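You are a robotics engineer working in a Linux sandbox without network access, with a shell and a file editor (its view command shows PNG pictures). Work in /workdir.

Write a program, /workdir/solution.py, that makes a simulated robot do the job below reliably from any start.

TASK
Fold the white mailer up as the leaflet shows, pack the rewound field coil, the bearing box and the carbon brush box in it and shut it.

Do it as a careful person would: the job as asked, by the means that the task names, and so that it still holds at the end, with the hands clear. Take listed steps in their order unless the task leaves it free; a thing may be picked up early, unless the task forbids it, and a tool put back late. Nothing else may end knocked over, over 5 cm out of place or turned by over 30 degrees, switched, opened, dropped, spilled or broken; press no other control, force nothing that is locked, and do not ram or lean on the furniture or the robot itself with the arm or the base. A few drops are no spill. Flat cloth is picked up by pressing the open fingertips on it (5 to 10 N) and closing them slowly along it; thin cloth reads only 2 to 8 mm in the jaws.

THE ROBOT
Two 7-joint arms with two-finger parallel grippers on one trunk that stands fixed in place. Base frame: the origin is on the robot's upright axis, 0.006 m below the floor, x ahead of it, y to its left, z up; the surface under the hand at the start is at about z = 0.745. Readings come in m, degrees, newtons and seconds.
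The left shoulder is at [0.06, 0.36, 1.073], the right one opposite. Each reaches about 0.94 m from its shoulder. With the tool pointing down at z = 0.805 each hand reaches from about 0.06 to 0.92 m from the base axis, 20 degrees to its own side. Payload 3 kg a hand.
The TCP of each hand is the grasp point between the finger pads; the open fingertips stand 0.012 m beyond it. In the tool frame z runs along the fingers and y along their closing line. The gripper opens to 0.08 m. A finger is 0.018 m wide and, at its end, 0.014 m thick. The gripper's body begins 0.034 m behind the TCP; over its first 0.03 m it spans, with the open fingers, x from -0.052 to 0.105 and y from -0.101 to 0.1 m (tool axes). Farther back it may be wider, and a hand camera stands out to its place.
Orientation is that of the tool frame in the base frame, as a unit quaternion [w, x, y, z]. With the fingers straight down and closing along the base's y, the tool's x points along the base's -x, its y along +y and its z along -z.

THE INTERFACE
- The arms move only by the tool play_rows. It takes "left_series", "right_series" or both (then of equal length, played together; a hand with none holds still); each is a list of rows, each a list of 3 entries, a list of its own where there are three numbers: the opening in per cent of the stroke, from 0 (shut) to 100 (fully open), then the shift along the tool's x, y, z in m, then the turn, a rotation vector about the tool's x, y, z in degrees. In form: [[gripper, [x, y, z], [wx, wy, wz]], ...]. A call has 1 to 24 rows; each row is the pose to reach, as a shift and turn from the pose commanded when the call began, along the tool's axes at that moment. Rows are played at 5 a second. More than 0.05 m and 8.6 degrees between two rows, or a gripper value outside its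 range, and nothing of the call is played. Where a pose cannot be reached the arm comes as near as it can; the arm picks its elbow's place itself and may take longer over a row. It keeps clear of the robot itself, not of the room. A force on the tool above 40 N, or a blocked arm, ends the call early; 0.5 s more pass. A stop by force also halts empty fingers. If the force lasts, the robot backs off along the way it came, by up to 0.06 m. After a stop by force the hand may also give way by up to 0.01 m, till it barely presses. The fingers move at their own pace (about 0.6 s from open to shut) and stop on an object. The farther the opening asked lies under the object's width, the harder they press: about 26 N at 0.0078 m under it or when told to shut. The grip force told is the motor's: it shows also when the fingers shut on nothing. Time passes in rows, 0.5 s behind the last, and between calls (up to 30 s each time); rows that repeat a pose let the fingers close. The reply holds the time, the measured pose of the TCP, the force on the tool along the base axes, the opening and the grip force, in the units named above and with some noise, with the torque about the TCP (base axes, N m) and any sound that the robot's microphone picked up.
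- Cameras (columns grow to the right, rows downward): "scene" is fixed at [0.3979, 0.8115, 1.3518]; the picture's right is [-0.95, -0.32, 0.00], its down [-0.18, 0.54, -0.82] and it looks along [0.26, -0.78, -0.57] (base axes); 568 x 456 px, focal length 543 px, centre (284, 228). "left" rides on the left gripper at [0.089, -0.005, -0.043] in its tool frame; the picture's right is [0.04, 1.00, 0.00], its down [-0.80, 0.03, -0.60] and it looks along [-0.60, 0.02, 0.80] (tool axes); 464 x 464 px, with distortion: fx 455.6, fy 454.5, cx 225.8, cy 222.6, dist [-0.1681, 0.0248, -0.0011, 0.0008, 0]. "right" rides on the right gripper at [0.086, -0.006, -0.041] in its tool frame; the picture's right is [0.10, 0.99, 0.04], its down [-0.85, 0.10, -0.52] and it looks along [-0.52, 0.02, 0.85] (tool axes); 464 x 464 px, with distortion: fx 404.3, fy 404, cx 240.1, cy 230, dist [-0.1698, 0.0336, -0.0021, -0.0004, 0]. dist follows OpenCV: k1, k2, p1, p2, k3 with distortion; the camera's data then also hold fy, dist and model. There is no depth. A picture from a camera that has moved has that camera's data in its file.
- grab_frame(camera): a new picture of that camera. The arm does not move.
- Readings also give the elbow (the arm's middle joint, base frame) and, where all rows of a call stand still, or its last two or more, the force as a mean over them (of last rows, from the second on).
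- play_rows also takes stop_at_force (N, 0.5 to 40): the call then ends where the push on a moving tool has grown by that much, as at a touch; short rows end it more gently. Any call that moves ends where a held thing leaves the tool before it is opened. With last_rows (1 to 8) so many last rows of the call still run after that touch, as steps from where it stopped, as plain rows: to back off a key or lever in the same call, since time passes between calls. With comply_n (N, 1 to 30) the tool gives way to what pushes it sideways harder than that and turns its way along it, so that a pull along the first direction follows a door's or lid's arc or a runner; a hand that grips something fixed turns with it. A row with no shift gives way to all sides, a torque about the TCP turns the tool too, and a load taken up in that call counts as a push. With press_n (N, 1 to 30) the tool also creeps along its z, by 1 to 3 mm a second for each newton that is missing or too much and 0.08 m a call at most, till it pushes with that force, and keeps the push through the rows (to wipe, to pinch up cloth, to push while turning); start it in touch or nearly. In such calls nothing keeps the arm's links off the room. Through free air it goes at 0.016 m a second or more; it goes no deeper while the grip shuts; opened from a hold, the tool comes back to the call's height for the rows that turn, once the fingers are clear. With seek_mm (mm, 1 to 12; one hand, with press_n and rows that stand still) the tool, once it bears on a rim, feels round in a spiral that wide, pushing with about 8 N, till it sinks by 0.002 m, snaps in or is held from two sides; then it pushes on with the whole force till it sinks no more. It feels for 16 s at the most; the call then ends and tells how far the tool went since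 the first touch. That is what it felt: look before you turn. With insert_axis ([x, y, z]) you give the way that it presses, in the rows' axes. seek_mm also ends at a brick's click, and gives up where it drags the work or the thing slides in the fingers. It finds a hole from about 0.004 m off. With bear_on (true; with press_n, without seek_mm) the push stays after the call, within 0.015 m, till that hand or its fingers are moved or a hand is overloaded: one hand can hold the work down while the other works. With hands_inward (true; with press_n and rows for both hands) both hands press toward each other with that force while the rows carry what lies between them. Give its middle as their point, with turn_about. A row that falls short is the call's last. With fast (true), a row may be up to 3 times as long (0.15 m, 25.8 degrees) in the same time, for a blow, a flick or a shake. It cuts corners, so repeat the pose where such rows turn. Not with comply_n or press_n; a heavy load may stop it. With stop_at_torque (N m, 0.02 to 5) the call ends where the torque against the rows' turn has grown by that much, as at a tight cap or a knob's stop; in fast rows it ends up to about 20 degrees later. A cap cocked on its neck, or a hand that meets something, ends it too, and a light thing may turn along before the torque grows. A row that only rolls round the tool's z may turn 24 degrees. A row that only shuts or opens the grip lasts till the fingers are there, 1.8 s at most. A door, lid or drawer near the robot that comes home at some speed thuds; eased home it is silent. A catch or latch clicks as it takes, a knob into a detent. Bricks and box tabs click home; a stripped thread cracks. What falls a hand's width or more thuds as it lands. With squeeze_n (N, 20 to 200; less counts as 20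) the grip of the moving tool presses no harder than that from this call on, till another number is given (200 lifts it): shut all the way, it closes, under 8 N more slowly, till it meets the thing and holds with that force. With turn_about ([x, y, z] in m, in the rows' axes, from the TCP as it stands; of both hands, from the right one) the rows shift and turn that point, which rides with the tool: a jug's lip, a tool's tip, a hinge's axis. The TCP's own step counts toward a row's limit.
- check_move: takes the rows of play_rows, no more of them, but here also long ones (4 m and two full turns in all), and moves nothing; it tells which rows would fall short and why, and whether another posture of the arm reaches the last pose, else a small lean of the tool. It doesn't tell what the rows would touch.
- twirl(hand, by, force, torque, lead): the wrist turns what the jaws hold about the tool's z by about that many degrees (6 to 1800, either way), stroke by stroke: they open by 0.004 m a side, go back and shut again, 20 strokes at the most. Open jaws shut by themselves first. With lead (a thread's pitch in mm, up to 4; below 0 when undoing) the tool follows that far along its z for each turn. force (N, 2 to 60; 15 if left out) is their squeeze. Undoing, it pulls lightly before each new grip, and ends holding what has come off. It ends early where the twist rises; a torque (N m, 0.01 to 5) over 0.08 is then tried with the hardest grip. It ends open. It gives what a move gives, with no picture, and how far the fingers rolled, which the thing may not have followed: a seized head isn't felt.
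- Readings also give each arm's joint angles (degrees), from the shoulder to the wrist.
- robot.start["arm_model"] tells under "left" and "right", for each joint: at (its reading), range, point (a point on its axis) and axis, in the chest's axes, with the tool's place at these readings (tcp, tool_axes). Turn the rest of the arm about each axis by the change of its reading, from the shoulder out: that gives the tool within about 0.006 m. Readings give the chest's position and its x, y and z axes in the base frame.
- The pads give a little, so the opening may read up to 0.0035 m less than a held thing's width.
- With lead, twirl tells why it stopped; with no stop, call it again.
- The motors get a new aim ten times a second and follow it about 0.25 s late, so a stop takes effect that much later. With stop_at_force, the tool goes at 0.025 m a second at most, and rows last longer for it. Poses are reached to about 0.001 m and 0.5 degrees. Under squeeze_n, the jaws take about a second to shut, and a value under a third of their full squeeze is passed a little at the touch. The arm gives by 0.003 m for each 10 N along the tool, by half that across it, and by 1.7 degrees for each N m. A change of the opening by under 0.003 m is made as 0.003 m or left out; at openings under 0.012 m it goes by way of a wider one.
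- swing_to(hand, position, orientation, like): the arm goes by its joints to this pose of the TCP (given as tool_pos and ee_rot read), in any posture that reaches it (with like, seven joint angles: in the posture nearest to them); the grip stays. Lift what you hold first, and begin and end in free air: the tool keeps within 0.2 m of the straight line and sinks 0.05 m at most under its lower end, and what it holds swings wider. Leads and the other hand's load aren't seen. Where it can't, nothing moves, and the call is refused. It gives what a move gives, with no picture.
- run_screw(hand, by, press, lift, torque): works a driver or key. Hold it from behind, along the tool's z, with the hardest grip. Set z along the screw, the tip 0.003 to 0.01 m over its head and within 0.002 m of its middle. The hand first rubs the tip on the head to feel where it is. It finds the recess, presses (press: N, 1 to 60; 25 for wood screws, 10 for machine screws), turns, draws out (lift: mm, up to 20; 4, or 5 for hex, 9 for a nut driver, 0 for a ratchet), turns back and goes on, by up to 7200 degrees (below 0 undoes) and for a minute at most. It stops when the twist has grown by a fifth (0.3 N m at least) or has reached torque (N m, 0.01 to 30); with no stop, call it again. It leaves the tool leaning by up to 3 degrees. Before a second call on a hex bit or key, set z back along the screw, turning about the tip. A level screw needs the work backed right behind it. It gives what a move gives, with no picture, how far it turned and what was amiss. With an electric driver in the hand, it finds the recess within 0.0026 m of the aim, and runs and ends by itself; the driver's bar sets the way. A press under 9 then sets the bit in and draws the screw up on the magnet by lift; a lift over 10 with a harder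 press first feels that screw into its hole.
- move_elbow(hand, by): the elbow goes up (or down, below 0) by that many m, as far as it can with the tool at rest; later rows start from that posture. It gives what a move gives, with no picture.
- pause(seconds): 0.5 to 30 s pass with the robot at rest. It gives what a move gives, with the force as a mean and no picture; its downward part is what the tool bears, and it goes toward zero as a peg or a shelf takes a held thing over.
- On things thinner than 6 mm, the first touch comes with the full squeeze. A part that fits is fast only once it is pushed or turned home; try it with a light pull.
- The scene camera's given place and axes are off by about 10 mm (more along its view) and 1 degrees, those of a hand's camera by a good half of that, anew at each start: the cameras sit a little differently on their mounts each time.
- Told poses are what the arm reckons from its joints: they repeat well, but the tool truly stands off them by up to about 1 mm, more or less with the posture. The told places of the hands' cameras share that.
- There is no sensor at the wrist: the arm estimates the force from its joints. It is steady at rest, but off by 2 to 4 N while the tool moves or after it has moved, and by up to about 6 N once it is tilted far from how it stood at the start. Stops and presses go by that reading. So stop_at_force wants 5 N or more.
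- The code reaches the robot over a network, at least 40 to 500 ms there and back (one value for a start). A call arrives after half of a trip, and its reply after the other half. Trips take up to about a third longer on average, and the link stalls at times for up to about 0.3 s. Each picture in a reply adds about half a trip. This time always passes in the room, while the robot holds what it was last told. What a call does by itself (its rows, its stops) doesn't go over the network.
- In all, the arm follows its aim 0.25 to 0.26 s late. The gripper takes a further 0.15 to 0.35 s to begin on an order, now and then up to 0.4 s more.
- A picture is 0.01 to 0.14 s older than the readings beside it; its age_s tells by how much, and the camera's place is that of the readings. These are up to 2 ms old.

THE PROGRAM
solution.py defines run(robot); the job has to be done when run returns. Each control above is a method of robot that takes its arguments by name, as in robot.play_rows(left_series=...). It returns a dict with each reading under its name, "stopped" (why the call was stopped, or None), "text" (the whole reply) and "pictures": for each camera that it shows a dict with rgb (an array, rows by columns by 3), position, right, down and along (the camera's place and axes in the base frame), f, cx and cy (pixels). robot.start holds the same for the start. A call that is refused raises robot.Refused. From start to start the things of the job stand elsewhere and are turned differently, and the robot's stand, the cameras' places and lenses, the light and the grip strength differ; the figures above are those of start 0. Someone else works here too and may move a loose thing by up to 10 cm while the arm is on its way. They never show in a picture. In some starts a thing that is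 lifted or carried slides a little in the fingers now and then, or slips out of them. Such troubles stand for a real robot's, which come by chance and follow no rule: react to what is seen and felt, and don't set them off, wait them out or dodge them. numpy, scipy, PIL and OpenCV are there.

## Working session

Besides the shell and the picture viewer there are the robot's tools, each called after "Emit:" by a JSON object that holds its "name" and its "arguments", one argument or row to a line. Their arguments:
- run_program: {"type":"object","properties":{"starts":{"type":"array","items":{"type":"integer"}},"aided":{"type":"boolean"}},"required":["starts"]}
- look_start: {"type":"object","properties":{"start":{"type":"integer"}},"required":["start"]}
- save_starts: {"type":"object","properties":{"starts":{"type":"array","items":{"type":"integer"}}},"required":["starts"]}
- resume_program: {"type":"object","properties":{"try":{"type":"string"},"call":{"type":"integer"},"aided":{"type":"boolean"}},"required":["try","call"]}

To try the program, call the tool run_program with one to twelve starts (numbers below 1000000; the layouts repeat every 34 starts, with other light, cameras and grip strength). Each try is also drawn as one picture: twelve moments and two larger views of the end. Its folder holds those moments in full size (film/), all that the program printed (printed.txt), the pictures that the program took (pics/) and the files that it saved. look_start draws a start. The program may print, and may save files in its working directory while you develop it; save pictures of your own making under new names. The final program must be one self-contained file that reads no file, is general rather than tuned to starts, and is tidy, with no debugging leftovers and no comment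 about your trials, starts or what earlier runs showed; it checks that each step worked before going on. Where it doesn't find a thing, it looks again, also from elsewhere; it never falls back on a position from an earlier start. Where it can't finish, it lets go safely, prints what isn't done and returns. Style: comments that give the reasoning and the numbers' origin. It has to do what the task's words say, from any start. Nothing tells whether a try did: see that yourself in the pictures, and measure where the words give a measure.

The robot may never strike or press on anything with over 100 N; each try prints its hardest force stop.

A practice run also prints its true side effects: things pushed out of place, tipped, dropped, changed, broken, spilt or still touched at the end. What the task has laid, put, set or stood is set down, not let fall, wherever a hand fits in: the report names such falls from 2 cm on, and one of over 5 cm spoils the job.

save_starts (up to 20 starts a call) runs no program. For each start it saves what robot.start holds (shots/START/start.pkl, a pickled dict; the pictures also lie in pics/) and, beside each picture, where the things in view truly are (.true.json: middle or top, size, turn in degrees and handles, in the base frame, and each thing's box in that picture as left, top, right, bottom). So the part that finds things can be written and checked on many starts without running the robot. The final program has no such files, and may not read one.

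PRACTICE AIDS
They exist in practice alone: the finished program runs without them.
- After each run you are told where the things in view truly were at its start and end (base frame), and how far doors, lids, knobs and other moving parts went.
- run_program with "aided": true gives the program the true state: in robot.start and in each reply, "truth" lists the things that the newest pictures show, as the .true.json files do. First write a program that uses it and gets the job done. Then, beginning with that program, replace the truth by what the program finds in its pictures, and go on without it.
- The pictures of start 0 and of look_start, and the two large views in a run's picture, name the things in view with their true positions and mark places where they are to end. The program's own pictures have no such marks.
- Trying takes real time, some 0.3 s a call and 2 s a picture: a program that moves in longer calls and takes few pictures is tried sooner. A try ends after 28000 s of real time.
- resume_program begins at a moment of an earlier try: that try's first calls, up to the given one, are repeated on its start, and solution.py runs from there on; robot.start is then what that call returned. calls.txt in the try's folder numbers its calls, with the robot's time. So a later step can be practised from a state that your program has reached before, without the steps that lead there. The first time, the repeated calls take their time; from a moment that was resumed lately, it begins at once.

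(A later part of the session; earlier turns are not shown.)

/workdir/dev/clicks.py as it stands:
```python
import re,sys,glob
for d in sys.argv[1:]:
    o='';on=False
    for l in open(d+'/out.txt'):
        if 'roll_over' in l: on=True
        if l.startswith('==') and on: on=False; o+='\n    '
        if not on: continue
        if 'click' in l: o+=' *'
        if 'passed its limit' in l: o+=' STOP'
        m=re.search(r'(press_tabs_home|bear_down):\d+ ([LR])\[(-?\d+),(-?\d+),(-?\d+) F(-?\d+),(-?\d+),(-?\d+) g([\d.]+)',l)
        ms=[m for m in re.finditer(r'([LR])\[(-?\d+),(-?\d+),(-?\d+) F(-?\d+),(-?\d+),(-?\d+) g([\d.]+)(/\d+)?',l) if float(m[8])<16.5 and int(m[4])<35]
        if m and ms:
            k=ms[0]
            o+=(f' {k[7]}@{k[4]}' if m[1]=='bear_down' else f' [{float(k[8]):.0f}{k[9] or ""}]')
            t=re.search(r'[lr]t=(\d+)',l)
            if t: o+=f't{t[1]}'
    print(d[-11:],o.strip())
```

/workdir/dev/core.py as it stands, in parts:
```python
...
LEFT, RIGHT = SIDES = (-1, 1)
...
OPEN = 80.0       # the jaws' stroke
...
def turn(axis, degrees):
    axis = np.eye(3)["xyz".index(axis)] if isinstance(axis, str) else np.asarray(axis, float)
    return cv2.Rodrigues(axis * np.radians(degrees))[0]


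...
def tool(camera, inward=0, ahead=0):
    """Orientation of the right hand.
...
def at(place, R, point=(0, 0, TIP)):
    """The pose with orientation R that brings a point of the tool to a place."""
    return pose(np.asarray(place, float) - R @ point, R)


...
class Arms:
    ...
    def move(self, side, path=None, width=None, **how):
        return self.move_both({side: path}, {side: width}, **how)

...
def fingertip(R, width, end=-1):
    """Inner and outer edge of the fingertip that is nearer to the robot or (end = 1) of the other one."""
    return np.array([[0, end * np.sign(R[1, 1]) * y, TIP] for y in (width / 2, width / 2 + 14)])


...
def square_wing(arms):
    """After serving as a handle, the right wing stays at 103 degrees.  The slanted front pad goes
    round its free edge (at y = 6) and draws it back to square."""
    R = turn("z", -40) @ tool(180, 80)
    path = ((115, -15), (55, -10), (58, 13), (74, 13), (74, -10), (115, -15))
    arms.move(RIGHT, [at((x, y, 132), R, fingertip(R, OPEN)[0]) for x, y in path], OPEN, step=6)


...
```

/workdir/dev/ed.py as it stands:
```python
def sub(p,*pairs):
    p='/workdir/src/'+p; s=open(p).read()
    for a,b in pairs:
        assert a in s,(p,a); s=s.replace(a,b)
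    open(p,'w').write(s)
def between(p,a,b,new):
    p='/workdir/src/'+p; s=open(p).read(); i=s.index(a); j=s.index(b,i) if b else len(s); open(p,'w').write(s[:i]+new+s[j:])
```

Emit:
{"name": "run_program", "arguments": {
  "starts": [40,50,52,53,54,55,56,57],
  "aided": true
}}

```text
start 40: the program ran to its end; ended at 794 s after 330 calls; force stops 1, the hardest at 40 N; side effects: none; picture: runs/096_start40/film.png
truly, at the start (base frame, m): white mailer middle [0.477, 0.139, 0.749], turned -81.0 degrees; rewound field coil middle [0.66, 0.495, 0.756], turned -75.0 degrees; white mailer inside top [0.481, 0.14, 0.751], turned -81.0 degrees; bearing box middle [0.551, -0.143, 0.756], turned -41.0 degrees; carbon brush box middle [0.547, -0.302, 0.756], turned 60.0 degrees; white mailer left inner wall middle [0.447, 0.336, 0.749], turned to 0.0 degrees (shut 90.0, open 0.0); white mailer left wall top middle [0.452, 0.302, 0.749], turned to 0.0 degrees (shut 90.0, open 0.0); white mailer left outer wall middle [0.457, 0.268, 0.749], turned to 0.0 degrees (shut 90.0, open 0.0); white mailer left back ear middle [0.549, 0.274, 0.749], turned to 0.0 degrees (shut 90.0, open 0.0); white mailer right inner wall middle [0.507, -0.058, 0.749], turned to 0.0 degrees (shut 90.0, open 0.0); white mailer left front ear middle [0.368, 0.246, 0.749], turned to -0.0 degrees (shut 90.0, open 0.0); white mailer right wall top middle [0.502, -0.024, 0.749], turned to 0.0 degrees (shut 90.0, open 0.0); white mailer left lid wing middle [0.643, 0.276, 0.749], turned to 0.0 degrees (shut 90.0, open 0.0); white mailer right back ear middle [0.586, 0.032, 0.749], turned to 0.0 degrees (shut 90.0, open 0.0); white mailer right outer wall middle [0.496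, 0.011, 0.749], turned to 0.0 degrees (shut 90.0, open 0.0); white mailer back wall middle [0.569, 0.153, 0.749], turned to -0.0 degrees (shut 90.0, open 0.0)
truly, at the end (base frame, m): white mailer right wall top middle [0.503, -0.092, 0.812], turned to 89.9 degrees (shut 90.0, open 0.0); white mailer left wall top middle [0.491, 0.098, 0.812], turned to 90.0 degrees (shut 90.0, open 0.0); white mailer right lid wing middle [0.503, -0.081, 0.787], turned to 95.6 degrees (shut 90.0, open 0.0); white mailer left lid wing middle [0.492, 0.089, 0.786], turned to 94.3 degrees (shut 90.0, open 0.0); white mailer right outer wall middle [0.504, -0.095, 0.781], turned to 89.6 degrees (shut 90.0, open 0.0); white mailer left outer wall middle [0.491, 0.102, 0.781], turned to 89.6 degrees (shut 90.0, open 0.0); white mailer right inner wall middle [0.503, -0.088, 0.781], turned to 89.5 degrees (shut 90.0, open 0.0); white mailer left inner wall middle [0.491, 0.095, 0.781], turned to 89.4 degrees (shut 90.0, open 0.0); white mailer lid middle [0.497, 0.004, 0.81], turned to 90.9 degrees (shut 90.0, open 0.0); white mailer front wall middle [0.435, -0.001, 0.78], turned to 89.2 degrees (shut 90.0, open 0.0); white mailer tuck flap middle [0.438, 0.0, 0.78], turned to 88.7 degrees (shut 90.0, open 0.0); white mailer back wall middle [0.558, 0.007, 0.781], turned to 91.2 degrees (shut 90.0, open 0.0)
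truly, parts that move: white mailer left inner wall turns from 90 (shut) to 0 (open) degrees: 0 at the start, 0 to 104 on the way, 89.4 at the end; white mailer left wall top turns from 90 (shut) to 0 (open) degrees: 0 at the start, -0.1 to 99.4 on the way, 90 at the end; white mailer left outer wall turns from 90 (shut) to 0 (open) degrees: 0 at the start, -0.4 to 90.4 on the way, 89.6 at the end; white mailer left back ear turns from 90 (shut) to 0 (open) degrees: 0 at the start, 0 to 161.4 on the way, 89.5 at the end; white mailer right inner wall turns from 90 (shut) to 0 (open) degrees: 0 at the start, 0 to 109 on the way, 89.5 at the end; white mailer left front ear turns from 90 (shut) to 0 (open) degrees: -0 at the start, -0.7 to 160.8 on the way, 89.5 at the end; white mailer right wall top turns from 90 (shut) to 0 (open) degrees: 0 at the start, -0.1 to 99.3 on the way, 89.9 at the end; white mailer left lid wing turns from 90 (shut) to 0 (open) degrees: 0 at the start, -0.1 to 172 on the way, 94.3 at the end
The mailer is folded, packed and shut.

start 50: the program ran to its end; ended at 768 s after 350 calls; force stops 0; side effects: none; picture: runs/096_start50/film.png
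truly, at the start (base frame, m): white mailer middle [0.526, -0.056, 0.734], turned -102.0 degrees; rewound field coil middle [0.652, -0.312, 0.741], turned 159.0 degrees; white mailer inside top [0.53, -0.057, 0.735], turned -102.0 degrees; bearing box middle [0.522, -0.354, 0.741], turned 63.0 degrees; carbon brush box middle [0.698, 0.24, 0.741], turned -55.0 degrees; white mailer left inner wall middle [0.567, 0.139, 0.734], turned to 0.0 degrees (shut 90.0, open 0.0); white mailer left wall top middle [0.56, 0.105, 0.734], turned to 0.0 degrees (shut 90.0, open 0.0); white mailer left back ear middle [0.641, 0.045, 0.734], turned to 0.0 degrees (shut 90.0, open 0.0); white mailer left outer wall middle [0.553, 0.071, 0.734], turned to 0.0 degrees (shut 90.0, open 0.0); white mailer left lid wing middle [0.73, 0.014, 0.734], turned to 0.0 degrees (shut 90.0, open 0.0); white mailer left front ear middle [0.461, 0.082, 0.734], turned to -0.0 degrees (shut 90.0, open 0.0); white mailer right inner wall middle [0.486, -0.251, 0.734], turned to 0.0 degrees (shut 90.0, open 0.0); white mailer right wall top middle [0.493, -0.218, 0.734], turned to 0.0 degrees (shut 90.0, open 0.0); white mailer right back ear middle [0.591, -0.195, 0.734], turned to 0.0 degrees (shut 90.0, open 0.0); white mailer back wall middle [0.618, -0.075, 0.734], turned to -0.0 degrees (shut 90.0, open 0.0); white mailer right outer wall middle [0.5, -0.184, 0.734], turned to 0.0 degrees (shut 90.0, open 0.0)
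truly, at the end (base frame, m): white mailer left wall top middle [0.532, 0.102, 0.797], turned to 89.9 degrees (shut 90.0, open 0.0); white mailer right wall top middle [0.541, -0.089, 0.797], turned to 89.8 degrees (shut 90.0, open 0.0); white mailer left lid wing middle [0.533, 0.092, 0.771], turned to 92.5 degrees (shut 90.0, open 0.0); white mailer right lid wing middle [0.541, -0.079, 0.771], turned to 94.1 degrees (shut 90.0, open 0.0); white mailer left outer wall middle [0.532, 0.105, 0.765], turned to 89.6 degrees (shut 90.0, open 0.0); white mailer right outer wall middle [0.542, -0.092, 0.765], turned to 89.6 degrees (shut 90.0, open 0.0); white mailer left inner wall middle [0.532, 0.098, 0.766], turned to 89.5 degrees (shut 90.0, open 0.0); white mailer right inner wall middle [0.541, -0.085, 0.766], turned to 89.5 degrees (shut 90.0, open 0.0); white mailer lid middle [0.537, 0.007, 0.794], turned to 91.0 degrees (shut 90.0, open 0.0); white mailer front wall middle [0.475, 0.004, 0.765], turned to 89.2 degrees (shut 90.0, open 0.0); white mailer tuck flap middle [0.478, 0.004, 0.764], turned to 88.6 degrees (shut 90.0, open 0.0); white mailer back wall middle [0.598, 0.01, 0.765], turned to 91.2 degrees (shut 90.0, open 0.0)
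truly, parts that move: white mailer left inner wall turns from 90 (shut) to 0 (open) degrees: 0 at the start, 0 to 107.1 on the way, 89.5 at the end; white mailer left wall top turns from 90 (shut) to 0 (open) degrees: 0 at the start, -0.1 to 99.3 on the way, 89.9 at the end; white mailer left back ear turns from 90 (shut) to 0 (open) degrees: 0 at the start, 0 to 159.8 on the way, 89.6 at the end; white mailer left outer wall turns from 90 (shut) to 0 (open) degrees: 0 at the start, -1.9 to 90.4 on the way, 89.6 at the end; white mailer left lid wing turns from 90 (shut) to 0 (open) degrees: 0 at the start, -1.8 to 172 on the way, 92.5 at the end; white mailer left front ear turns from 90 (shut) to 0 (open) degrees: -0 at the start, -0.2 to 160.3 on the way, 89.5 at the end; white mailer right inner wall turns from 90 (shut) to 0 (open) degrees: 0 at the start, 0 to 108.9 on the way, 89.5 at the end; white mailer right wall top turns from 90 (shut) to 0 (open) degrees: 0 at the start, -0.1 to 99.4 on the way, 89.8 at the end
The mailer is folded, packed and shut.

start 52: the program ran to its end; ended at 762 s after 358 calls; force stops 0; side effects: none; picture: runs/096_start52/film.png
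truly, at the start (base frame, m): white mailer middle [0.523, 0.087, 0.75], turned -52.0 degrees; rewound field coil middle [0.671, 0.373, 0.757], turned 154.0 degrees; white mailer inside top [0.526, 0.09, 0.751], turned -52.0 degrees; bearing box middle [0.441, -0.117, 0.757], turned -177.0 degrees; carbon brush box middle [0.637, -0.172, 0.758], turned 82.0 degrees; white mailer right inner wall middle [0.645, -0.07, 0.75], turned to 0.0 degrees (shut 90.0, open 0.0); white mailer right front ear middle [0.526, -0.066, 0.75], turned to -0.0 degrees (shut 90.0, open 0.0); white mailer left back ear middle [0.52, 0.24, 0.75], turned to 0.0 degrees (shut 90.0, open 0.0); white mailer right wall top middle [0.624, -0.043, 0.75], turned to 0.0 degrees (shut 90.0, open 0.0); white mailer left lid wing middle [0.601, 0.288, 0.75], turned to 0.0 degrees (shut 90.0, open 0.0); white mailer right outer wall middle [0.603, -0.015, 0.75], turned to 0.0 degrees (shut 90.0, open 0.0); white mailer left wall top middle [0.422, 0.217, 0.75], turned to 0.0 degrees (shut 90.0, open 0.0); white mailer left outer wall middle [0.443, 0.19, 0.75], turned to 0.0 degrees (shut 90.0, open 0.0); white mailer left inner wall middle [0.401, 0.245, 0.75], turned to 0.0 degrees (shut 90.0, open 0.0); white mailer back wall middle [0.596, 0.144, 0.75], turned to -0.0 degrees (shut 90.0, open 0.0); white mailer lid middle [0.668, 0.2, 0.75], turned to -0.0 degrees (shut 90.0, open 0.0)
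truly, at the end (base frame, m): white mailer right wall top middle [0.511, -0.093, 0.813], turned to 89.5 degrees (shut 90.0, open 0.0); white mailer left wall top middle [0.501, 0.097, 0.813], turned to 88.9 degrees (shut 90.0, open 0.0); white mailer right lid wing middle [0.51, -0.082, 0.788], turned to 97.8 degrees (shut 90.0, open 0.0); white mailer left lid wing middle [0.501, 0.087, 0.788], turned to 93.6 degrees (shut 90.0, open 0.0); white mailer right outer wall middle [0.512, -0.097, 0.781], turned to 89.6 degrees (shut 90.0, open 0.0); white mailer right inner wall middle [0.511, -0.09, 0.782], turned to 89.8 degrees (shut 90.0, open 0.0); white mailer left outer wall middle [0.501, 0.1, 0.781], turned to 89.6 degrees (shut 90.0, open 0.0); white mailer left inner wall middle [0.501, 0.093, 0.782], turned to 90.4 degrees (shut 90.0, open 0.0); white mailer lid middle [0.506, 0.002, 0.812], turned to 89.8 degrees (shut 90.0, open 0.0); white mailer tuck flap middle [0.447, -0.002, 0.782], turned to 89.8 degrees (shut 90.0, open 0.0); white mailer front wall middle [0.444, -0.002, 0.781], turned to 89.1 degrees (shut 90.0, open 0.0); white mailer back wall middle [0.567, 0.005, 0.781], turned to 91.2 degrees (shut 90.0, open 0.0)
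truly, parts that move: white mailer right inner wall turns from 90 (shut) to 0 (open) degrees: 0 at the start, 0 to 109.2 on the way, 89.8 at the end; white mailer right front ear turns from 90 (shut) to 0 (open) degrees: -0 at the start, -0 to 133.6 on the way, 89.5 at the end; white mailer left back ear turns from 90 (shut) to 0 (open) degrees: 0 at the start, 0 to 160.7 on the way, 89.5 at the end; white mailer right wall top turns from 90 (shut) to 0 (open) degrees: 0 at the start, -0.1 to 99.2 on the way, 89.5 at the end; white mailer left lid wing turns from 90 (shut) to 0 (open) degrees: 0 at the start, -0.4 to 172 on the way, 93.6 at the end; white mailer right outer wall turns from 90 (shut) to 0 (open) degrees: 0 at the start, -0.3 to 92.6 on the way, 89.6 at the end; white mailer left wall top turns from 90 (shut) to 0 (open) degrees: 0 at the start, -0.1 to 99.3 on the way, 88.9 at the end; white mailer left outer wall turns from 90 (shut) to 0 (open) degrees: 0 at the start, -1.4 to 90.4 on the way, 89.6 at the end
While packing the rewound field coil: the left hand does not hold the rewound field coil
The mailer is folded, packed and shut.

start 53: the program ran to its end; ended at 723 s after 346 calls; force stops 0; side effects: none; picture: runs/096_start53/film.png
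truly, at the start (base frame, m): white mailer middle [0.563, -0.016, 0.743], turned -61.0 degrees; rewound field coil middle [0.487, -0.231, 0.752], turned -6.0 degrees; white mailer inside top [0.567, -0.014, 0.745], turned -61.0 degrees; bearing box middle [0.752, -0.269, 0.75], turned -141.0 degrees; carbon brush box middle [0.632, 0.206, 0.751], turned 60.0 degrees; white mailer right inner wall middle [0.66, -0.19, 0.743], turned to 0.0 degrees (shut 90.0, open 0.0); white mailer right front ear middle [0.543, -0.168, 0.743], turned to -0.0 degrees (shut 90.0, open 0.0); white mailer left back ear middle [0.583, 0.135, 0.743], turned to 0.0 degrees (shut 90.0, open 0.0); white mailer left outer wall middle [0.5, 0.097, 0.743], turned to 0.0 degrees (shut 90.0, open 0.0); white mailer right wall top middle [0.644, -0.16, 0.743], turned to 0.0 degrees (shut 90.0, open 0.0); white mailer left wall top middle [0.483, 0.128, 0.743], turned to 0.0 degrees (shut 90.0, open 0.0); white mailer left inner wall middle [0.466, 0.158, 0.743], turned to 0.0 degrees (shut 90.0, open 0.0); white mailer right outer wall middle [0.627, -0.13, 0.743], turned to 0.0 degrees (shut 90.0, open 0.0); white mailer back wall middle [0.644, 0.029, 0.743], turned to -0.0 degrees (shut 90.0, open 0.0); white mailer left lid wing middle [0.671, 0.171, 0.743], turned to 0.0 degrees (shut 90.0, open 0.0); white mailer left front ear middle [0.423, 0.046, 0.743], turned to -0.0 degrees (shut 90.0, open 0.0)
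truly, at the end (base frame, m): white mailer right wall top middle [0.519, -0.087, 0.806], turned to 95.0 degrees (shut 90.0, open 0.0); white mailer left wall top middle [0.491, 0.102, 0.807], turned to 89.2 degrees (shut 90.0, open 0.0); white mailer right lid wing middle [0.518, -0.073, 0.781], turned to 102.8 degrees (shut 90.0, open 0.0); white mailer left lid wing middle [0.493, 0.093, 0.781], turned to 92.5 degrees (shut 90.0, open 0.0); white mailer right outer wall middle [0.52, -0.09, 0.775], turned to 89.6 degrees (shut 90.0, open 0.0); white mailer left outer wall middle [0.491, 0.105, 0.775], turned to 89.6 degrees (shut 90.0, open 0.0); white mailer right inner wall middle [0.519, -0.083, 0.775], turned to 85.4 degrees (shut 90.0, open 0.0); white mailer left inner wall middle [0.492, 0.098, 0.776], turned to 90.1 degrees (shut 90.0, open 0.0); white mailer lid middle [0.506, 0.007, 0.804], turned to 91.0 degrees (shut 90.0, open 0.0); white mailer front wall middle [0.444, -0.002, 0.775], turned to 89.1 degrees (shut 90.0, open 0.0); white mailer tuck flap middle [0.447, -0.001, 0.774], turned to 88.6 degrees (shut 90.0, open 0.0); white mailer back wall middle [0.566, 0.016, 0.775], turned to 91.2 degrees (shut 90.0, open 0.0)
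truly, parts that move: white mailer right inner wall turns from 90 (shut) to 0 (open) degrees: 0 at the start, 0 to 108.5 on the way, 85.4 at the end; white mailer right front ear turns from 90 (shut) to 0 (open) degrees: -0 at the start, -0.2 to 133.8 on the way, 89.5 at the end; white mailer left back ear turns from 90 (shut) to 0 (open) degrees: 0 at the start, 0 to 159.9 on the way, 89.6 at the end; white mailer left outer wall turns from 90 (shut) to 0 (open) degrees: 0 at the start, -0.6 to 90.4 on the way, 89.6 at the end; white mailer right wall top turns from 90 (shut) to 0 (open) degrees: 0 at the start, -0.1 to 99.3 on the way, 95 at the end; white mailer left wall top turns from 90 (shut) to 0 (open) degrees: 0 at the start, -0.1 to 99.4 on the way, 89.2 at the end; white mailer left inner wall turns from 90 (shut) to 0 (open) degrees: 0 at the start, 0 to 109.5 on the way, 90.1 at the end; white mailer right outer wall turns from 90 (shut) to 0 (open) degrees: 0 at the start, -0.3 to 92.5 on the way, 89.6 at the end
The mailer is folded, packed and shut.

start 54: the program ran to its end; ended at 792 s after 333 calls; force stops 0; side effects: none; picture: runs/096_start54/film.png
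truly, at the start (base frame, m): white mailer middle [0.485, 0.092, 0.736], turned -100.0 degrees; rewound field coil middle [0.63, -0.118, 0.743], turned -57.0 degrees; white mailer inside top [0.489, 0.091, 0.738], turned -100.0 degrees; bearing box middle [0.573, 0.459, 0.743], turned -61.0 degrees; carbon brush box middle [0.59, -0.205, 0.744], turned -155.0 degrees; white mailer left inner wall middle [0.52, 0.288, 0.736], turned to 0.0 degrees (shut 90.0, open 0.0); white mailer left wall top middle [0.514, 0.254, 0.736], turned to 0.0 degrees (shut 90.0, open 0.0); white mailer left outer wall middle [0.508, 0.22, 0.736], turned to 0.0 degrees (shut 90.0, open 0.0); white mailer left back ear middle [0.597, 0.196, 0.736], turned to 0.0 degrees (shut 90.0, open 0.0); white mailer left front ear middle [0.416, 0.228, 0.736], turned to -0.0 degrees (shut 90.0, open 0.0); white mailer right back ear middle [0.554, -0.045, 0.736], turned to 0.0 degrees (shut 90.0, open 0.0); white mailer right inner wall middle [0.45, -0.104, 0.736], turned to 0.0 degrees (shut 90.0, open 0.0); white mailer right wall top middle [0.456, -0.071, 0.736], turned to 0.0 degrees (shut 90.0, open 0.0); white mailer right outer wall middle [0.462, -0.036, 0.736], turned to 0.0 degrees (shut 90.0, open 0.0); white mailer right lid wing middle [0.648, -0.049, 0.736], turned to 0.0 degrees (shut 90.0, open 0.0); white mailer left lid wing middle [0.687, 0.168, 0.736], turned to 0.0 degrees (shut 90.0, open 0.0)
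truly, at the end (base frame, m): white mailer right wall top middle [0.508, -0.097, 0.799], turned to 94.9 degrees (shut 90.0, open 0.0); white mailer left wall top middle [0.507, 0.093, 0.799], turned to 89.9 degrees (shut 90.0, open 0.0); white mailer right lid wing middle [0.508, -0.084, 0.774], turned to 101.5 degrees (shut 90.0, open 0.0); white mailer left lid wing middle [0.508, 0.084, 0.774], turned to 93.2 degrees (shut 90.0, open 0.0); white mailer right outer wall middle [0.508, -0.1, 0.768], turned to 89.6 degrees (shut 90.0, open 0.0); white mailer left outer wall middle [0.507, 0.097, 0.768], turned to 89.6 degrees (shut 90.0, open 0.0); white mailer right inner wall middle [0.508, -0.094, 0.768], turned to 85.5 degrees (shut 90.0, open 0.0); white mailer left inner wall middle [0.508, 0.089, 0.768], turned to 89.5 degrees (shut 90.0, open 0.0); white mailer lid middle [0.508, -0.002, 0.797], turned to 90.6 degrees (shut 90.0, open 0.0); white mailer tuck flap middle [0.449, -0.002, 0.767], turned to 89.0 degrees (shut 90.0, open 0.0); white mailer front wall middle [0.446, -0.002, 0.767], turned to 89.2 degrees (shut 90.0, open 0.0); white mailer back wall middle [0.568, -0.002, 0.768], turned to 91.2 degrees (shut 90.0, open 0.0)
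truly, parts that move: white mailer left inner wall turns from 90 (shut) to 0 (open) degrees: 0 at the start, 0 to 108.1 on the way, 89.5 at the end; white mailer left wall top turns from 90 (shut) to 0 (open) degrees: 0 at the start, -0.1 to 99.2 on the way, 89.9 at the end; white mailer left outer wall turns from 90 (shut) to 0 (open) degrees: 0 at the start, -1.1 to 90.4 on the way, 89.6 at the end; white mailer left back ear turns from 90 (shut) to 0 (open) degrees: 0 at the start, 0 to 160.9 on the way, 89.5 at the end; white mailer left front ear turns from 90 (shut) to 0 (open) degrees: -0 at the start, -0.3 to 160.1 on the way, 89.5 at the end; white mailer right back ear turns from 90 (shut) to 0 (open) degrees: 0 at the start, 0 to 134.8 on the way, 89.6 at the end; white mailer right inner wall turns from 90 (shut) to 0 (open) degrees: 0 at the start, 0 to 109.6 on the way, 85.5 at the end; white mailer right wall top turns from 90 (shut) to 0 (open) degrees: 0 at the start, -0.1 to 99.2 on the way, 94.9 at the end
The mailer is folded, packed and shut.

start 55: the program ran to its end; ended at 748 s after 342 calls; force stops 0; side effects: none; picture: runs/096_start55/film.png
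truly, at the start (base frame, m): white mailer middle [0.529, 0.144, 0.751], turned -123.0 degrees; rewound field coil middle [0.653, -0.119, 0.758], turned 55.0 degrees; white mailer inside top [0.533, 0.142, 0.752], turned -123.0 degrees; bearing box middle [0.718, 0.427, 0.758], turned -138.0 degrees; carbon brush box middle [0.459, -0.213, 0.758], turned -63.0 degrees; white mailer left front ear middle [0.519, 0.297, 0.751], turned to -0.0 degrees (shut 90.0, open 0.0); white mailer front wall middle [0.451, 0.195, 0.751], turned to 0.0 degrees (shut 90.0, open 0.0); white mailer left outer wall middle [0.6, 0.253, 0.751], turned to 0.0 degrees (shut 90.0, open 0.0); white mailer left wall top middle [0.619, 0.283, 0.751], turned to 0.0 degrees (shut 90.0, open 0.0); white mailer left inner wall middle [0.638, 0.311, 0.751], turned to 0.0 degrees (shut 90.0, open 0.0); white mailer right front ear middle [0.386, 0.092, 0.751], turned to -0.0 degrees (shut 90.0, open 0.0); white mailer left back ear middle [0.673, 0.197, 0.751], turned to 0.0 degrees (shut 90.0, open 0.0); white mailer back wall middle [0.607, 0.094, 0.751], turned to -0.0 degrees (shut 90.0, open 0.0); white mailer right outer wall middle [0.458, 0.035, 0.751], turned to 0.0 degrees (shut 90.0, open 0.0); white mailer right lid wing middle [0.624, -0.049, 0.751], turned to 0.0 degrees (shut 90.0, open 0.0); white mailer right wall top middle [0.439, 0.006, 0.751], turned to 0.0 degrees (shut 90.0, open 0.0)
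truly, at the end (base frame, m): white mailer left wall top middle [0.487, 0.1, 0.814], turned to 89.4 degrees (shut 90.0, open 0.0); white mailer right wall top middle [0.503, -0.09, 0.814], turned to 89.6 degrees (shut 90.0, open 0.0); white mailer left lid wing middle [0.488, 0.091, 0.788], turned to 93.5 degrees (shut 90.0, open 0.0); white mailer right lid wing middle [0.503, -0.079, 0.788], turned to 94.6 degrees (shut 90.0, open 0.0); white mailer left outer wall middle [0.487, 0.104, 0.782], turned to 89.6 degrees (shut 90.0, open 0.0); white mailer right outer wall middle [0.504, -0.093, 0.782], turned to 89.6 degrees (shut 90.0, open 0.0); white mailer left inner wall middle [0.488, 0.096, 0.783], turned to 90.0 degrees (shut 90.0, open 0.0); white mailer right inner wall middle [0.503, -0.086, 0.783], turned to 89.8 degrees (shut 90.0, open 0.0); white mailer lid middle [0.496, 0.005, 0.811], turned to 90.9 degrees (shut 90.0, open 0.0); white mailer front wall middle [0.434, 0.0, 0.782], turned to 89.2 degrees (shut 90.0, open 0.0); white mailer tuck flap middle [0.437, 0.0, 0.781], turned to 88.7 degrees (shut 90.0, open 0.0); white mailer back wall middle [0.556, 0.01, 0.782], turned to 91.2 degrees (shut 90.0, open 0.0)
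truly, parts that move: white mailer left front ear turns from 90 (shut) to 0 (open) degrees: -0 at the start, -0.1 to 160 on the way, 89.5 at the end; white mailer front wall turns from 90 (shut) to 0 (open) degrees: 0 at the start, 0 to 133.5 on the way, 89.2 at the end; white mailer left outer wall turns from 90 (shut) to 0 (open) degrees: 0 at the start, -2.1 to 90.5 on the way, 89.6 at the end; white mailer left wall top turns from 90 (shut) to 0 (open) degrees: 0 at the start, -0.1 to 99 on the way, 89.4 at the end; white mailer left inner wall turns from 90 (shut) to 0 (open) degrees: 0 at the start, 0 to 109.7 on the way, 90 at the end; white mailer right front ear turns from 90 (shut) to 0 (open) degrees: -0 at the start, -0.1 to 133.6 on the way, 89.5 at the end; white mailer left back ear turns from 90 (shut) to 0 (open) degrees: 0 at the start, 0 to 162.9 on the way, 89.6 at the end; white mailer back wall turns from 90 (shut) to 0 (open) degrees: -0 at the start, -0 to 91.2 on the way, 91.2 at the end
The mailer is folded, packed and shut.

start 56: the program ran to its end; ended at 727 s after 336 calls; force stops 0; side effects: none; picture: runs/096_start56/film.png
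truly, at the start (base frame, m): white mailer middle [0.492, 0.17, 0.733], turned -69.0 degrees; rewound field coil middle [0.451, -0.122, 0.739], turned -60.0 degrees; white mailer inside top [0.496, 0.171, 0.734], turned -69.0 degrees; bearing box middle [0.737, -0.124, 0.739], turned -69.0 degrees; carbon brush box middle [0.484, 0.518, 0.74], turned 111.0 degrees; white mailer left back ear middle [0.534, 0.317, 0.733], turned to -0.0 degrees (shut 90.0, open 0.0); white mailer left outer wall middle [0.445, 0.291, 0.733], turned to 0.0 degrees (shut 90.0, open 0.0); white mailer left wall top middle [0.433, 0.324, 0.733], turned to -0.0 degrees (shut 90.0, open 0.0); white mailer left inner wall middle [0.42, 0.356, 0.733], turned to -0.0 degrees (shut 90.0, open 0.0); white mailer left lid wing middle [0.625, 0.339, 0.733], turned to -0.0 degrees (shut 90.0, open 0.0); white mailer back wall middle [0.579, 0.203, 0.733], turned to 0.0 degrees (shut 90.0, open 0.0); white mailer left front ear middle [0.362, 0.251, 0.733], turned to -0.0 degrees (shut 90.0, open 0.0); white mailer lid middle [0.664, 0.236, 0.733], turned to -0.0 degrees (shut 90.0, open 0.0); white mailer right inner wall middle [0.563, -0.016, 0.733], turned to -0.0 degrees (shut 90.0, open 0.0); white mailer right wall top middle [0.551, 0.016, 0.733], turned to -0.0 degrees (shut 90.0, open 0.0); white mailer front wall middle [0.405, 0.137, 0.733], turned to -0.0 degrees (shut 90.0, open 0.0)
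truly, at the end (base frame, m): white mailer left wall top middle [0.482, 0.101, 0.796], turned to 89.4 degrees (shut 90.0, open 0.0); white mailer right wall top middle [0.498, -0.088, 0.796], turned to 88.5 degrees (shut 90.0, open 0.0); white mailer left lid wing middle [0.483, 0.092, 0.77], turned to 92.8 degrees (shut 90.0, open 0.0); white mailer right lid wing middle [0.497, -0.077, 0.77], turned to 97.2 degrees (shut 90.0, open 0.0); white mailer left outer wall middle [0.481, 0.105, 0.764], turned to 89.6 degrees (shut 90.0, open 0.0); white mailer right outer wall middle [0.498, -0.092, 0.764], turned to 89.6 degrees (shut 90.0, open 0.0); white mailer left inner wall middle [0.482, 0.098, 0.765], turned to 90.0 degrees (shut 90.0, open 0.0); white mailer right inner wall middle [0.497, -0.085, 0.765], turned to 90.8 degrees (shut 90.0, open 0.0); white mailer lid middle [0.49, 0.006, 0.793], turned to 91.0 degrees (shut 90.0, open 0.0); white mailer front wall middle [0.428, 0.001, 0.764], turned to 89.2 degrees (shut 90.0, open 0.0); white mailer tuck flap middle [0.431, 0.002, 0.763], turned to 88.6 degrees (shut 90.0, open 0.0); white mailer back wall middle [0.55, 0.012, 0.764], turned to 91.2 degrees (shut 90.0, open 0.0)
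truly, parts that move: white mailer left back ear turns from 90 (shut) to 0 (open) degrees: -0 at the start, -0 to 161.9 on the way, 89.6 at the end; white mailer left outer wall turns from 90 (shut) to 0 (open) degrees: 0 at the start, -0.9 to 90.4 on the way, 89.6 at the end; white mailer left wall top turns from 90 (shut) to 0 (open) degrees: -0 at the start, -0.1 to 99.4 on the way, 89.4 at the end; white mailer left inner wall turns from 90 (shut) to 0 (open) degrees: -0 at the start, -0 to 110.3 on the way, 90 at the end; white mailer left lid wing turns from 90 (shut) to 0 (open) degrees: -0 at the start, -0.1 to 172 on the way, 92.8 at the end; white mailer back wall turns from 90 (shut) to 0 (open) degrees: 0 at the start, 0 to 91.2 on the way, 91.2 at the end; white mailer left front ear turns from 90 (shut) to 0 (open) degrees: -0 at the start, -0.6 to 160.3 on the way, 89.5 at the end; white mailer lid turns from 90 (shut) to 0 (open) degrees: -0 at the start, -0.7 to 91 on the way, 91 at the end
The mailer is folded, packed and shut.

start 57: the program ran to its end; ended at 821 s after 357 calls; force stops 0; side effects: none; picture: runs/096_start57/film.png
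truly, at the start (base frame, m): white mailer middle [0.564, 0.174, 0.751], turned 113.0 degrees; rewound field coil middle [0.597, -0.23, 0.758], turned -149.0 degrees; white mailer inside top [0.56, 0.173, 0.752], turned 113.0 degrees; bearing box middle [0.392, 0.496, 0.757], turned 56.0 degrees; carbon brush box middle [0.38, -0.117, 0.758], turned -14.0 degrees; white mailer right outer wall middle [0.514, 0.294, 0.751], turned to -0.0 degrees (shut 90.0, open 0.0); white mailer right wall top middle [0.5, 0.327, 0.751], turned to -0.0 degrees (shut 90.0, open 0.0); white mailer right inner wall middle [0.487, 0.358, 0.751], turned to -0.0 degrees (shut 90.0, open 0.0); white mailer right back ear middle [0.432, 0.252, 0.751], turned to -0.0 degrees (shut 90.0, open 0.0); white mailer right front ear middle [0.601, 0.323, 0.751], turned to -0.0 degrees (shut 90.0, open 0.0); white mailer left inner wall middle [0.641, -0.009, 0.751], turned to -0.0 degrees (shut 90.0, open 0.0); white mailer left back ear middle [0.526, 0.026, 0.751], turned to -0.0 degrees (shut 90.0, open 0.0); white mailer left wall top middle [0.627, 0.022, 0.751], turned to -0.0 degrees (shut 90.0, open 0.0); white mailer back wall middle [0.478, 0.139, 0.751], turned to -0.0 degrees (shut 90.0, open 0.0); white mailer left lid wing middle [0.435, 0.001, 0.751], turned to -0.0 degrees (shut 90.0, open 0.0); white mailer right lid wing middle [0.35, 0.205, 0.751], turned to -0.0 degrees (shut 90.0, open 0.0)
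truly, at the end (base frame, m): white mailer right wall top middle [0.442, -0.093, 0.813], turned to 94.9 degrees (shut 90.0, open 0.0); white mailer left wall top middle [0.433, 0.097, 0.814], turned to 89.7 degrees (shut 90.0, open 0.0); white mailer right lid wing middle [0.442, -0.083, 0.788], turned to 95.8 degrees (shut 90.0, open 0.0); white mailer left lid wing middle [0.433, 0.087, 0.788], turned to 93.5 degrees (shut 90.0, open 0.0); white mailer right outer wall middle [0.442, -0.097, 0.782], turned to 89.6 degrees (shut 90.0, open 0.0); white mailer left outer wall middle [0.433, 0.1, 0.782], turned to 89.6 degrees (shut 90.0, open 0.0); white mailer left inner wall middle [0.433, 0.093, 0.783], turned to 89.6 degrees (shut 90.0, open 0.0); white mailer right inner wall middle [0.442, -0.09, 0.782], turned to 85.4 degrees (shut 90.0, open 0.0); white mailer lid middle [0.438, 0.002, 0.811], turned to 91.0 degrees (shut 90.0, open 0.0); white mailer front wall middle [0.376, -0.001, 0.782], turned to 89.2 degrees (shut 90.0, open 0.0); white mailer tuck flap middle [0.379, -0.001, 0.781], turned to 88.6 degrees (shut 90.0, open 0.0); white mailer back wall middle [0.498, 0.005, 0.782], turned to 91.2 degrees (shut 90.0, open 0.0)
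truly, parts that move: white mailer right outer wall turns from 90 (shut) to 0 (open) degrees: -0 at the start, -0.4 to 91.5 on the way, 89.6 at the end; white mailer right wall top turns from 90 (shut) to 0 (open) degrees: -0 at the start, -0.1 to 99.4 on the way, 94.9 at the end; white mailer right inner wall turns from 90 (shut) to 0 (open) degrees: -0 at the start, -0 to 109.7 on the way, 85.4 at the end; white mailer right back ear turns from 90 (shut) to 0 (open) degrees: -0 at the start, -0.5 to 135.9 on the way, 89.6 at the end; white mailer right front ear turns from 90 (shut) to 0 (open) degrees: -0 at the start, -0.3 to 133.2 on the way, 89.5 at the end; white mailer left inner wall turns from 90 (shut) to 0 (open) degrees: -0 at the start, -0 to 108.8 on the way, 89.6 at the end; white mailer left back ear turns from 90 (shut) to 0 (open) degrees: -0 at the start, -0.5 to 160.2 on the way, 89.5 at the end; white mailer left wall top turns from 90 (shut) to 0 (open) degrees: -0 at the start, -0.1 to 99.4 on the way, 89.7 at the end
The mailer is folded, packed and shut.
```

```bash
cd /workdir && ./su 8; python3 dev/clicks.py runs/096* | cut -c1-170
```

```text
096_start40 rw=96
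   ! 47 {'stopped': 'stopped in row 10 (left hand): the force on the tool passed its limit at 40 N 
## The mailer is folded, packed and shut.
096_start50 rw=94
## The mailer is folded, packed and shut.
096_start52 rw=98
## While packing the rewound field coil: the left hand does not hold the rewound field coil
## The mailer is folded, packed and shut.
096_start53
## The mailer is folded, packed and shut.
096_start54 box 1,1,0/0,0,0 rw=99
## The mailer is folded, packed and shut.
096_start55 rw=95 T=111
## The mailer is folded, packed and shut.
096_start56 box 1,2,-1/0,0,0 rw=97
## The mailer is folded, packed and shut.
096_start57 rw=96
## The mailer is folded, packed and shut.
096_start40 [15/29]t73 [16]t76 [16] [9/20] 8@25 16@25 * 22@24t80 [15] 2@23 10@23 15@22t89 23@21 28@21 32@21
     [15/11]t78 [16] [16] * [10/11]t80 [16] 1@23 8@22 12@22t83 18@21t89 25@21 32@21
096_start50 [16/6]t72 [14]t76 [14] [9/28] 5@26 12@26 19@26 26@25t79 * 31@25 [16] -1@23 4@23 10@23t83 18@22t90 23@22 30@22
     [15/11]t73 [9/28] 8@26 15@26 22@26 * 29@25 [16] 2@24 7@23t82 14@22t87 20@22 27@22t90 29@22
096_start52 [16/6]t72 [14]t76 [14] [10/14] 5@26 * 13@26t81 [16] -2@23 6@23 12@22t86 18@22t89 26@22 31@22
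     [14/46] [16]t73 [16] [9/14] 4@26 11@26 * 16@24t80 [16] 0@23 6@22 12@22 18@22t89 24@22 31@21
096_start53 [14] [14] [9/8] 2@24t72 8@23t79 * 14@23 [16] 0@23 7@23 13@23t83 20@22t89 26@22 31@22
     [16] [16] [9/9] 7@26t76 * 11@24t80 [16] 2@23 8@23 14@22t88 20@22 28@22 31@22
096_start54 [16] [16] [9/12] 7@26 13@25t77 * 16@23t80 [16] 0@23 6@23 13@22t83 17@22t89 25@22 29@22
     [16/6]t73 [14]t78 [14] [10/11] 10@26 * 14@25t81 [16] 1@23 7@23 12@22t86 17@22t89 24@22 31@22
096_start55 [15/11]t71 [10/25] 6@26 14@26 21@25 * 27@25t81 [15] 0@23 7@23 13@22t84 17@22t89 25@21 31@21
     [16] [16] [9/27] 6@26 13@26 21@26 * 19@21t82 [15] 0@23 2@21 9@21 15@20t89 22@20 28@20 31@20
096_start56 [16] [16] [9/10] 7@26 * 12@25t80 [15] 0@23 6@23 13@22t84 18@21t89 26@21 31@21
     [15] [15] [9/8] 5@25t75 * 8@24t80 [15] -1@23 6@22 11@22 18@21t89 24@21 32@21
096_start57 [16/7]t70 [9/20] 7@26 15@26 * 20@24t80 [16] 1@23 8@23 15@22t89 20@22 28@22 30@22
     [16/5]t72 [9/20] 8@26 15@26 * 22@26 [16] 1@23 8@23 13@22t88 20@22 28@22 30@22
```

```bash
cd /workdir; tail -32 runs/096_start53/out.txt | cut -c1-150; grep watch runs/096_start53/out.txt | cut -c1-120; ./rg 096_start40 45 49
```

```text
311 fold_wing:93 L[-57,69,137 F-5,-5,2 g49.9] box 1,1,0/0,0,0 lw=153
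312 fold_wing:95 L[-56,60,137 F-4,-2,3 g7.3/3N] box 1,2,0/0,0,0 lw=172
313 let_wing_go:0 L[-57,60,137 F-5,-4,2 g30.4] lw=153
314 let_wing_go:1 L[-56,48,137 F-5,-3,2 g50.4] lw=130
315 let_wing_go:2 L[-135,46,137 F-3,-4,2 g50.4] lw=92
316 fold_wings:25 R[29,62,212 F-1,-1,-1 g50.4] 
317 fold_wings:26 R[210,61,282 F0,-1,0 g50.4] 
319 fold_wings:18 L[-30,61,212 F-1,-1,1 g70.5] 
320 fold_wings:19 L[-30,61,212 F-1,-1,1 g2.9/30N] box 1,2,1/0,0,0 
321 fold_wings:21 L[-30,62,212 F-2,-1,6 g2.9/29N] box 1,2,0/0,0,0 
323 fold_wing:92 R[120,113,137 F4,-3,-2 g50.4] 
324 fold_wing:93 R[56,69,137 F4,-1,-2 g50.4] box 1,1,0/0,0,0 rw=154
325 fold_wing:95 R[55,60,138 F1,2,-1 g7.3/9N] box 2,2,0/0,0,0 rw=172
326 tuck_in:68 L[-29,62,212 F0,0,0 g37.7] 
327 tuck_in:69 L[1,109,220 F-1,-3,0 g37.7] box 1,1,0/0,0,-1 
328 tuck_in:70 L[1,47,169 F-1,-1,6 g38.2] box 3,2,0/0,-1,0 T=104
329 tuck_in:71 L[1,48,168 F-2,-1,5 g34.6/4N] box 3,1,0/0,0,0 T=108
330 let_wing_go:0 R[55,60,137 F3,-2,-1 g30.2] rw=158
331 let_wing_go:1 R[55,48,137 F4,-1,0 g50.2] rw=135
332 let_wing_go:2 R[136,46,137 F2,-3,-1 g50.2] rw=103
334 square_wing:10 R[140,15,133 F0,-2,0 g80.1] 
335 lean_on_wall:32 R[94,0,84 F4,-1,-1 g49.9] 
336 lean_on_wall:33 R[92,0,73 F3,-8,18 g50.2] rt=95 ri=86
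337 tuck_in:77 L[1,-40,84 F0,-4,9 g33.3] box 3,2,0/0,0,0 L=72 T=112
   ! 338 {'stopped': 'stopped in row 8 (left hand): the held thing left the tool; the commanded pose is now the measured one'}
339 tuck_in:79 L[0,-60,93 F-2,-1,0 g33.3] R[93,1,73 F3,-2,18 g50.2] box 3,1,0/0,0,0 rw=106 L=77 T=99
340 shut_lid:93 L[0,-70,68 F-2,-1,2 g33.0] rw=103 L=91 T=89
341 shut_lid:95 L[-1,-70,128 F-1,-1,-1 g33.0] 
342 leave_wall:37 R[184,0,97 F1,-2,-1 g49.9] box 3,1,1/0,0,0 
344 views_from:51 L[-169,-29,297 F0,-1,0 g80.1] R[168,-30,298 F2,-2,0 g80.1] box 3,1,0/0,0,0 
== 346 watch q0.96 1s moved 2,0,0d err 1.2,0.7,0.3/-0.3 L=91 T=90 lw=90 rw=90(103) rt=90(95) ri=90(85)
## The mailer is folded, packed and shut.
== 84 watch q0.98 0s moved 0,0,-0d err 0.4,1.5,0.6/0.1 
== 96 watch q0.86 1s moved 0,1,-0d err 0.5,1.5,0.6/-0.1 F=69
== 120 watch q0.73 1s moved -2,-5,0d err 1.2,2.0,0.6/-0.2 B=62
== 133 watch q0.79 1s moved 0,0,0d err 0.4,1.9,0.6/-0.3 F=60 B=58 rfe=72 rbe=73
== 146 watch q0.82 2s moved 0,1,-0d err 0.5,1.2,-0.4/-0.2 B=50 lfe=73 lbe=64
== 166 watch q0.80 2s moved -5,2,5d err 0.9,2.1,-0.4/-0.2 F=66 ro=47
== 213 watch q0.81 2s moved 0,0,0d err 0.6,1.9,-0.4/-0.3 F=92 B=88 lfe=68 rfe=90 rbe=90 ro=90 rt=90 ri=90
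== 252 watch q0.79 1s moved -1,-1,0d err 0.9,1.1,-0.4/-0.3 lfe=90 lbe=90 lo=91 lt=90 li=90
== 305 watch q0.82 0s moved -2,-1,-0d err 0.7,2.0,-0.4/-0.2 
== 346 watch q0.96 1s moved 2,0,0d err 1.2,0.7,0.3/-0.3 L=91 T=90 lw=90 rw=90(103) rt=90(95) ri=90(85)
46 slide_blank:85 L[-305,361,8 F-1,0,3 g0.0/23N] R[26,593,8 F0,0,2 g0.0/22N] box 0,1,-1/0,0,0 
   ! 47 {'stopped': 'stopped in row 10 (left hand): the force on the tool passed its limit at 40 N (the readings are from after the stop); the commanded pose is now the measured one'}
47 slide_blank:89 L[-304,362,1 F0,1,2 g6.5] 
48 slide_blank:89 L[-304,361,1 F-1,-1,7 g0.0] 
49 slide_blank:89 L[-304,361,1 F0,1,1 g0.0] 
```

```bash
cd /workdir && ls runs | tail -1 && python3 - <<'E'
import sys; sys.path.insert(0,'dev')
from ed import *
between('5_fold.py','def square_wing','def fold_wings','''def square_wing(arms):
    """After serving as a handle, the right wing stays at 103 degrees.  The slanted front pad goes
    round its free edge (at y = 6) and draws it out to about 83, from where it springs to square."""
    R = turn("z", -40) @ tool(180, 80)
    path = ((115, -15), (55, -10), (57, 14), (80, 14), (80, -10), (115, -15))
    arms.move(RIGHT, [at((x, y, 132), R, fingertip(R, OPEN)[0]) for x, y in path], OPEN, step=6)


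''')
E
./build; awk 'length>118 {print FILENAME":"FNR": "length}' src/*.py; python3 -m pyflakes dev/core.py 2>&1 | head; python3 - <<'E'
import ast,re
s=open('/workdir/dev/core.py').read(); t=ast.parse(s)
for n in ast.walk(t):
    if isinstance(n,(ast.FunctionDef,ast.ClassDef)) and len(re.findall(r'\b'+n.name+r'\b',s))<2: print('unused',n.name)
    if isinstance(n,ast.FunctionDef):
        body=ast.unparse(n)
        for a in n.args.args:
            if len(re.findall(r'\b'+a.arg+r'\b',body))<2: print('unused arg',n.name,a.arg)
print(len(s.splitlines()))
E
```

```text
096_start57
src/4_move.py:24: 120
src/5_fold.py:59: 123
src/5_fold.py:226: 122
src/6_job.py:72: 125
src/6_job.py:182: 127
python3.13: No module named pyflakes
unused run
1508
```

View /workdir/runs/096_start53/film.png

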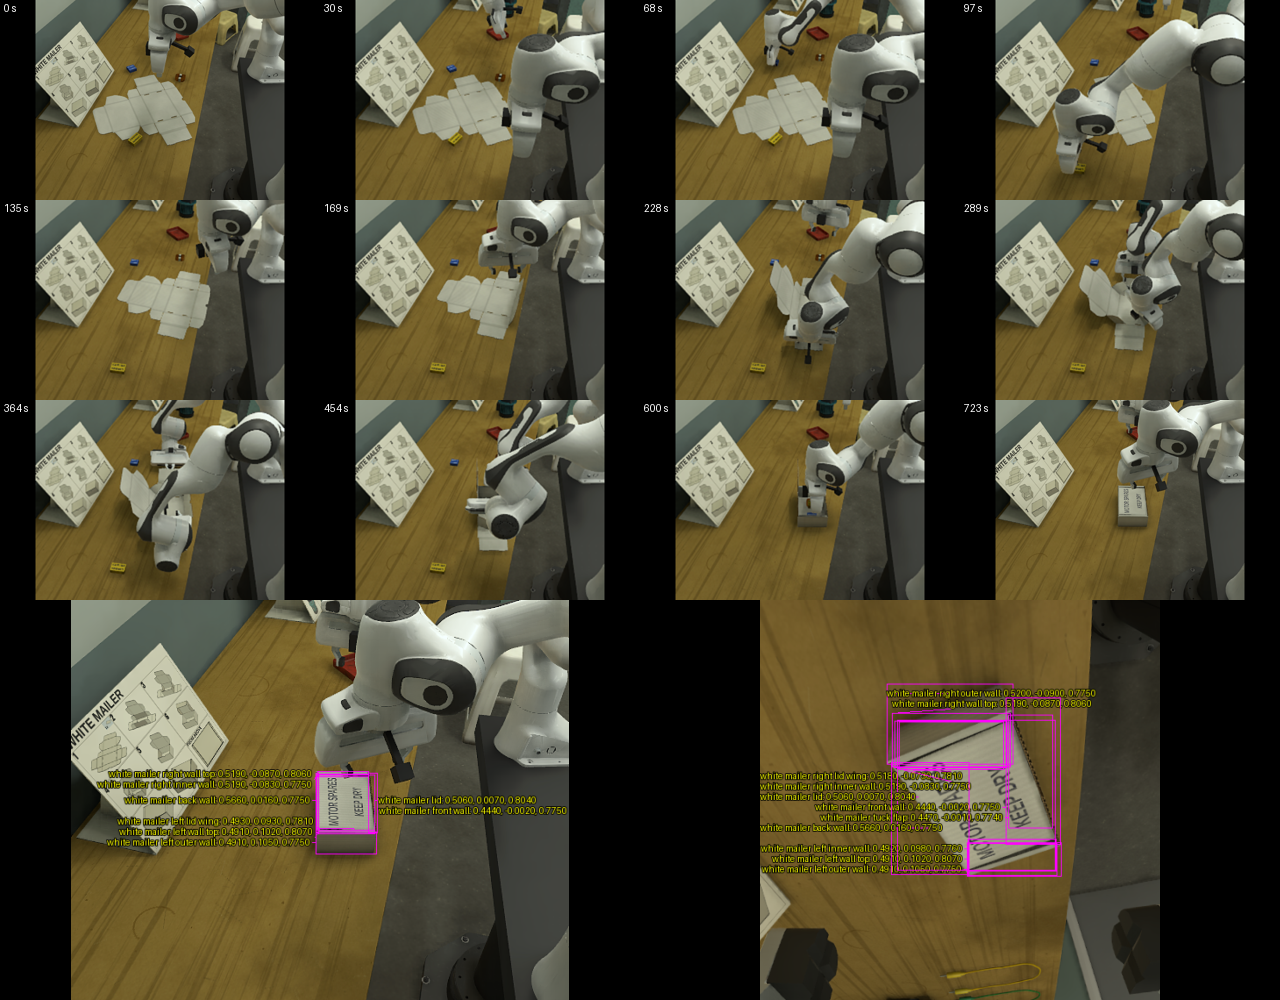

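```bash
cd /workdir && ls runs/096_start53/film | head -3; python3 - <<'E'
import glob,cv2,numpy as np
ims=[]
for d in sorted(glob.glob('runs/096_*'))+sorted(glob.glob('runs/094_*'))[:4]:
    f=sorted(glob.glob(d+'/film/*'))[0]; im=cv2.imread(f); h,w=im.shape[:2]
    im=cv2.resize(im[int(.08*h):int(.68*h),0:int(.48*w)],(400,400),interpolation=cv2.INTER_CUBIC)
    cv2.putText(im,d[-2:],(5,20),0,.7,(0,0,255),2); ims.append(im)
cv2.imwrite('tmp/leaflets.png',np.vstack([np.hstack(ims[i:i+4]) for i in (0,4,8)]))
E
```

```text
00_0s.png
01_30s.png
02_68s.png
```

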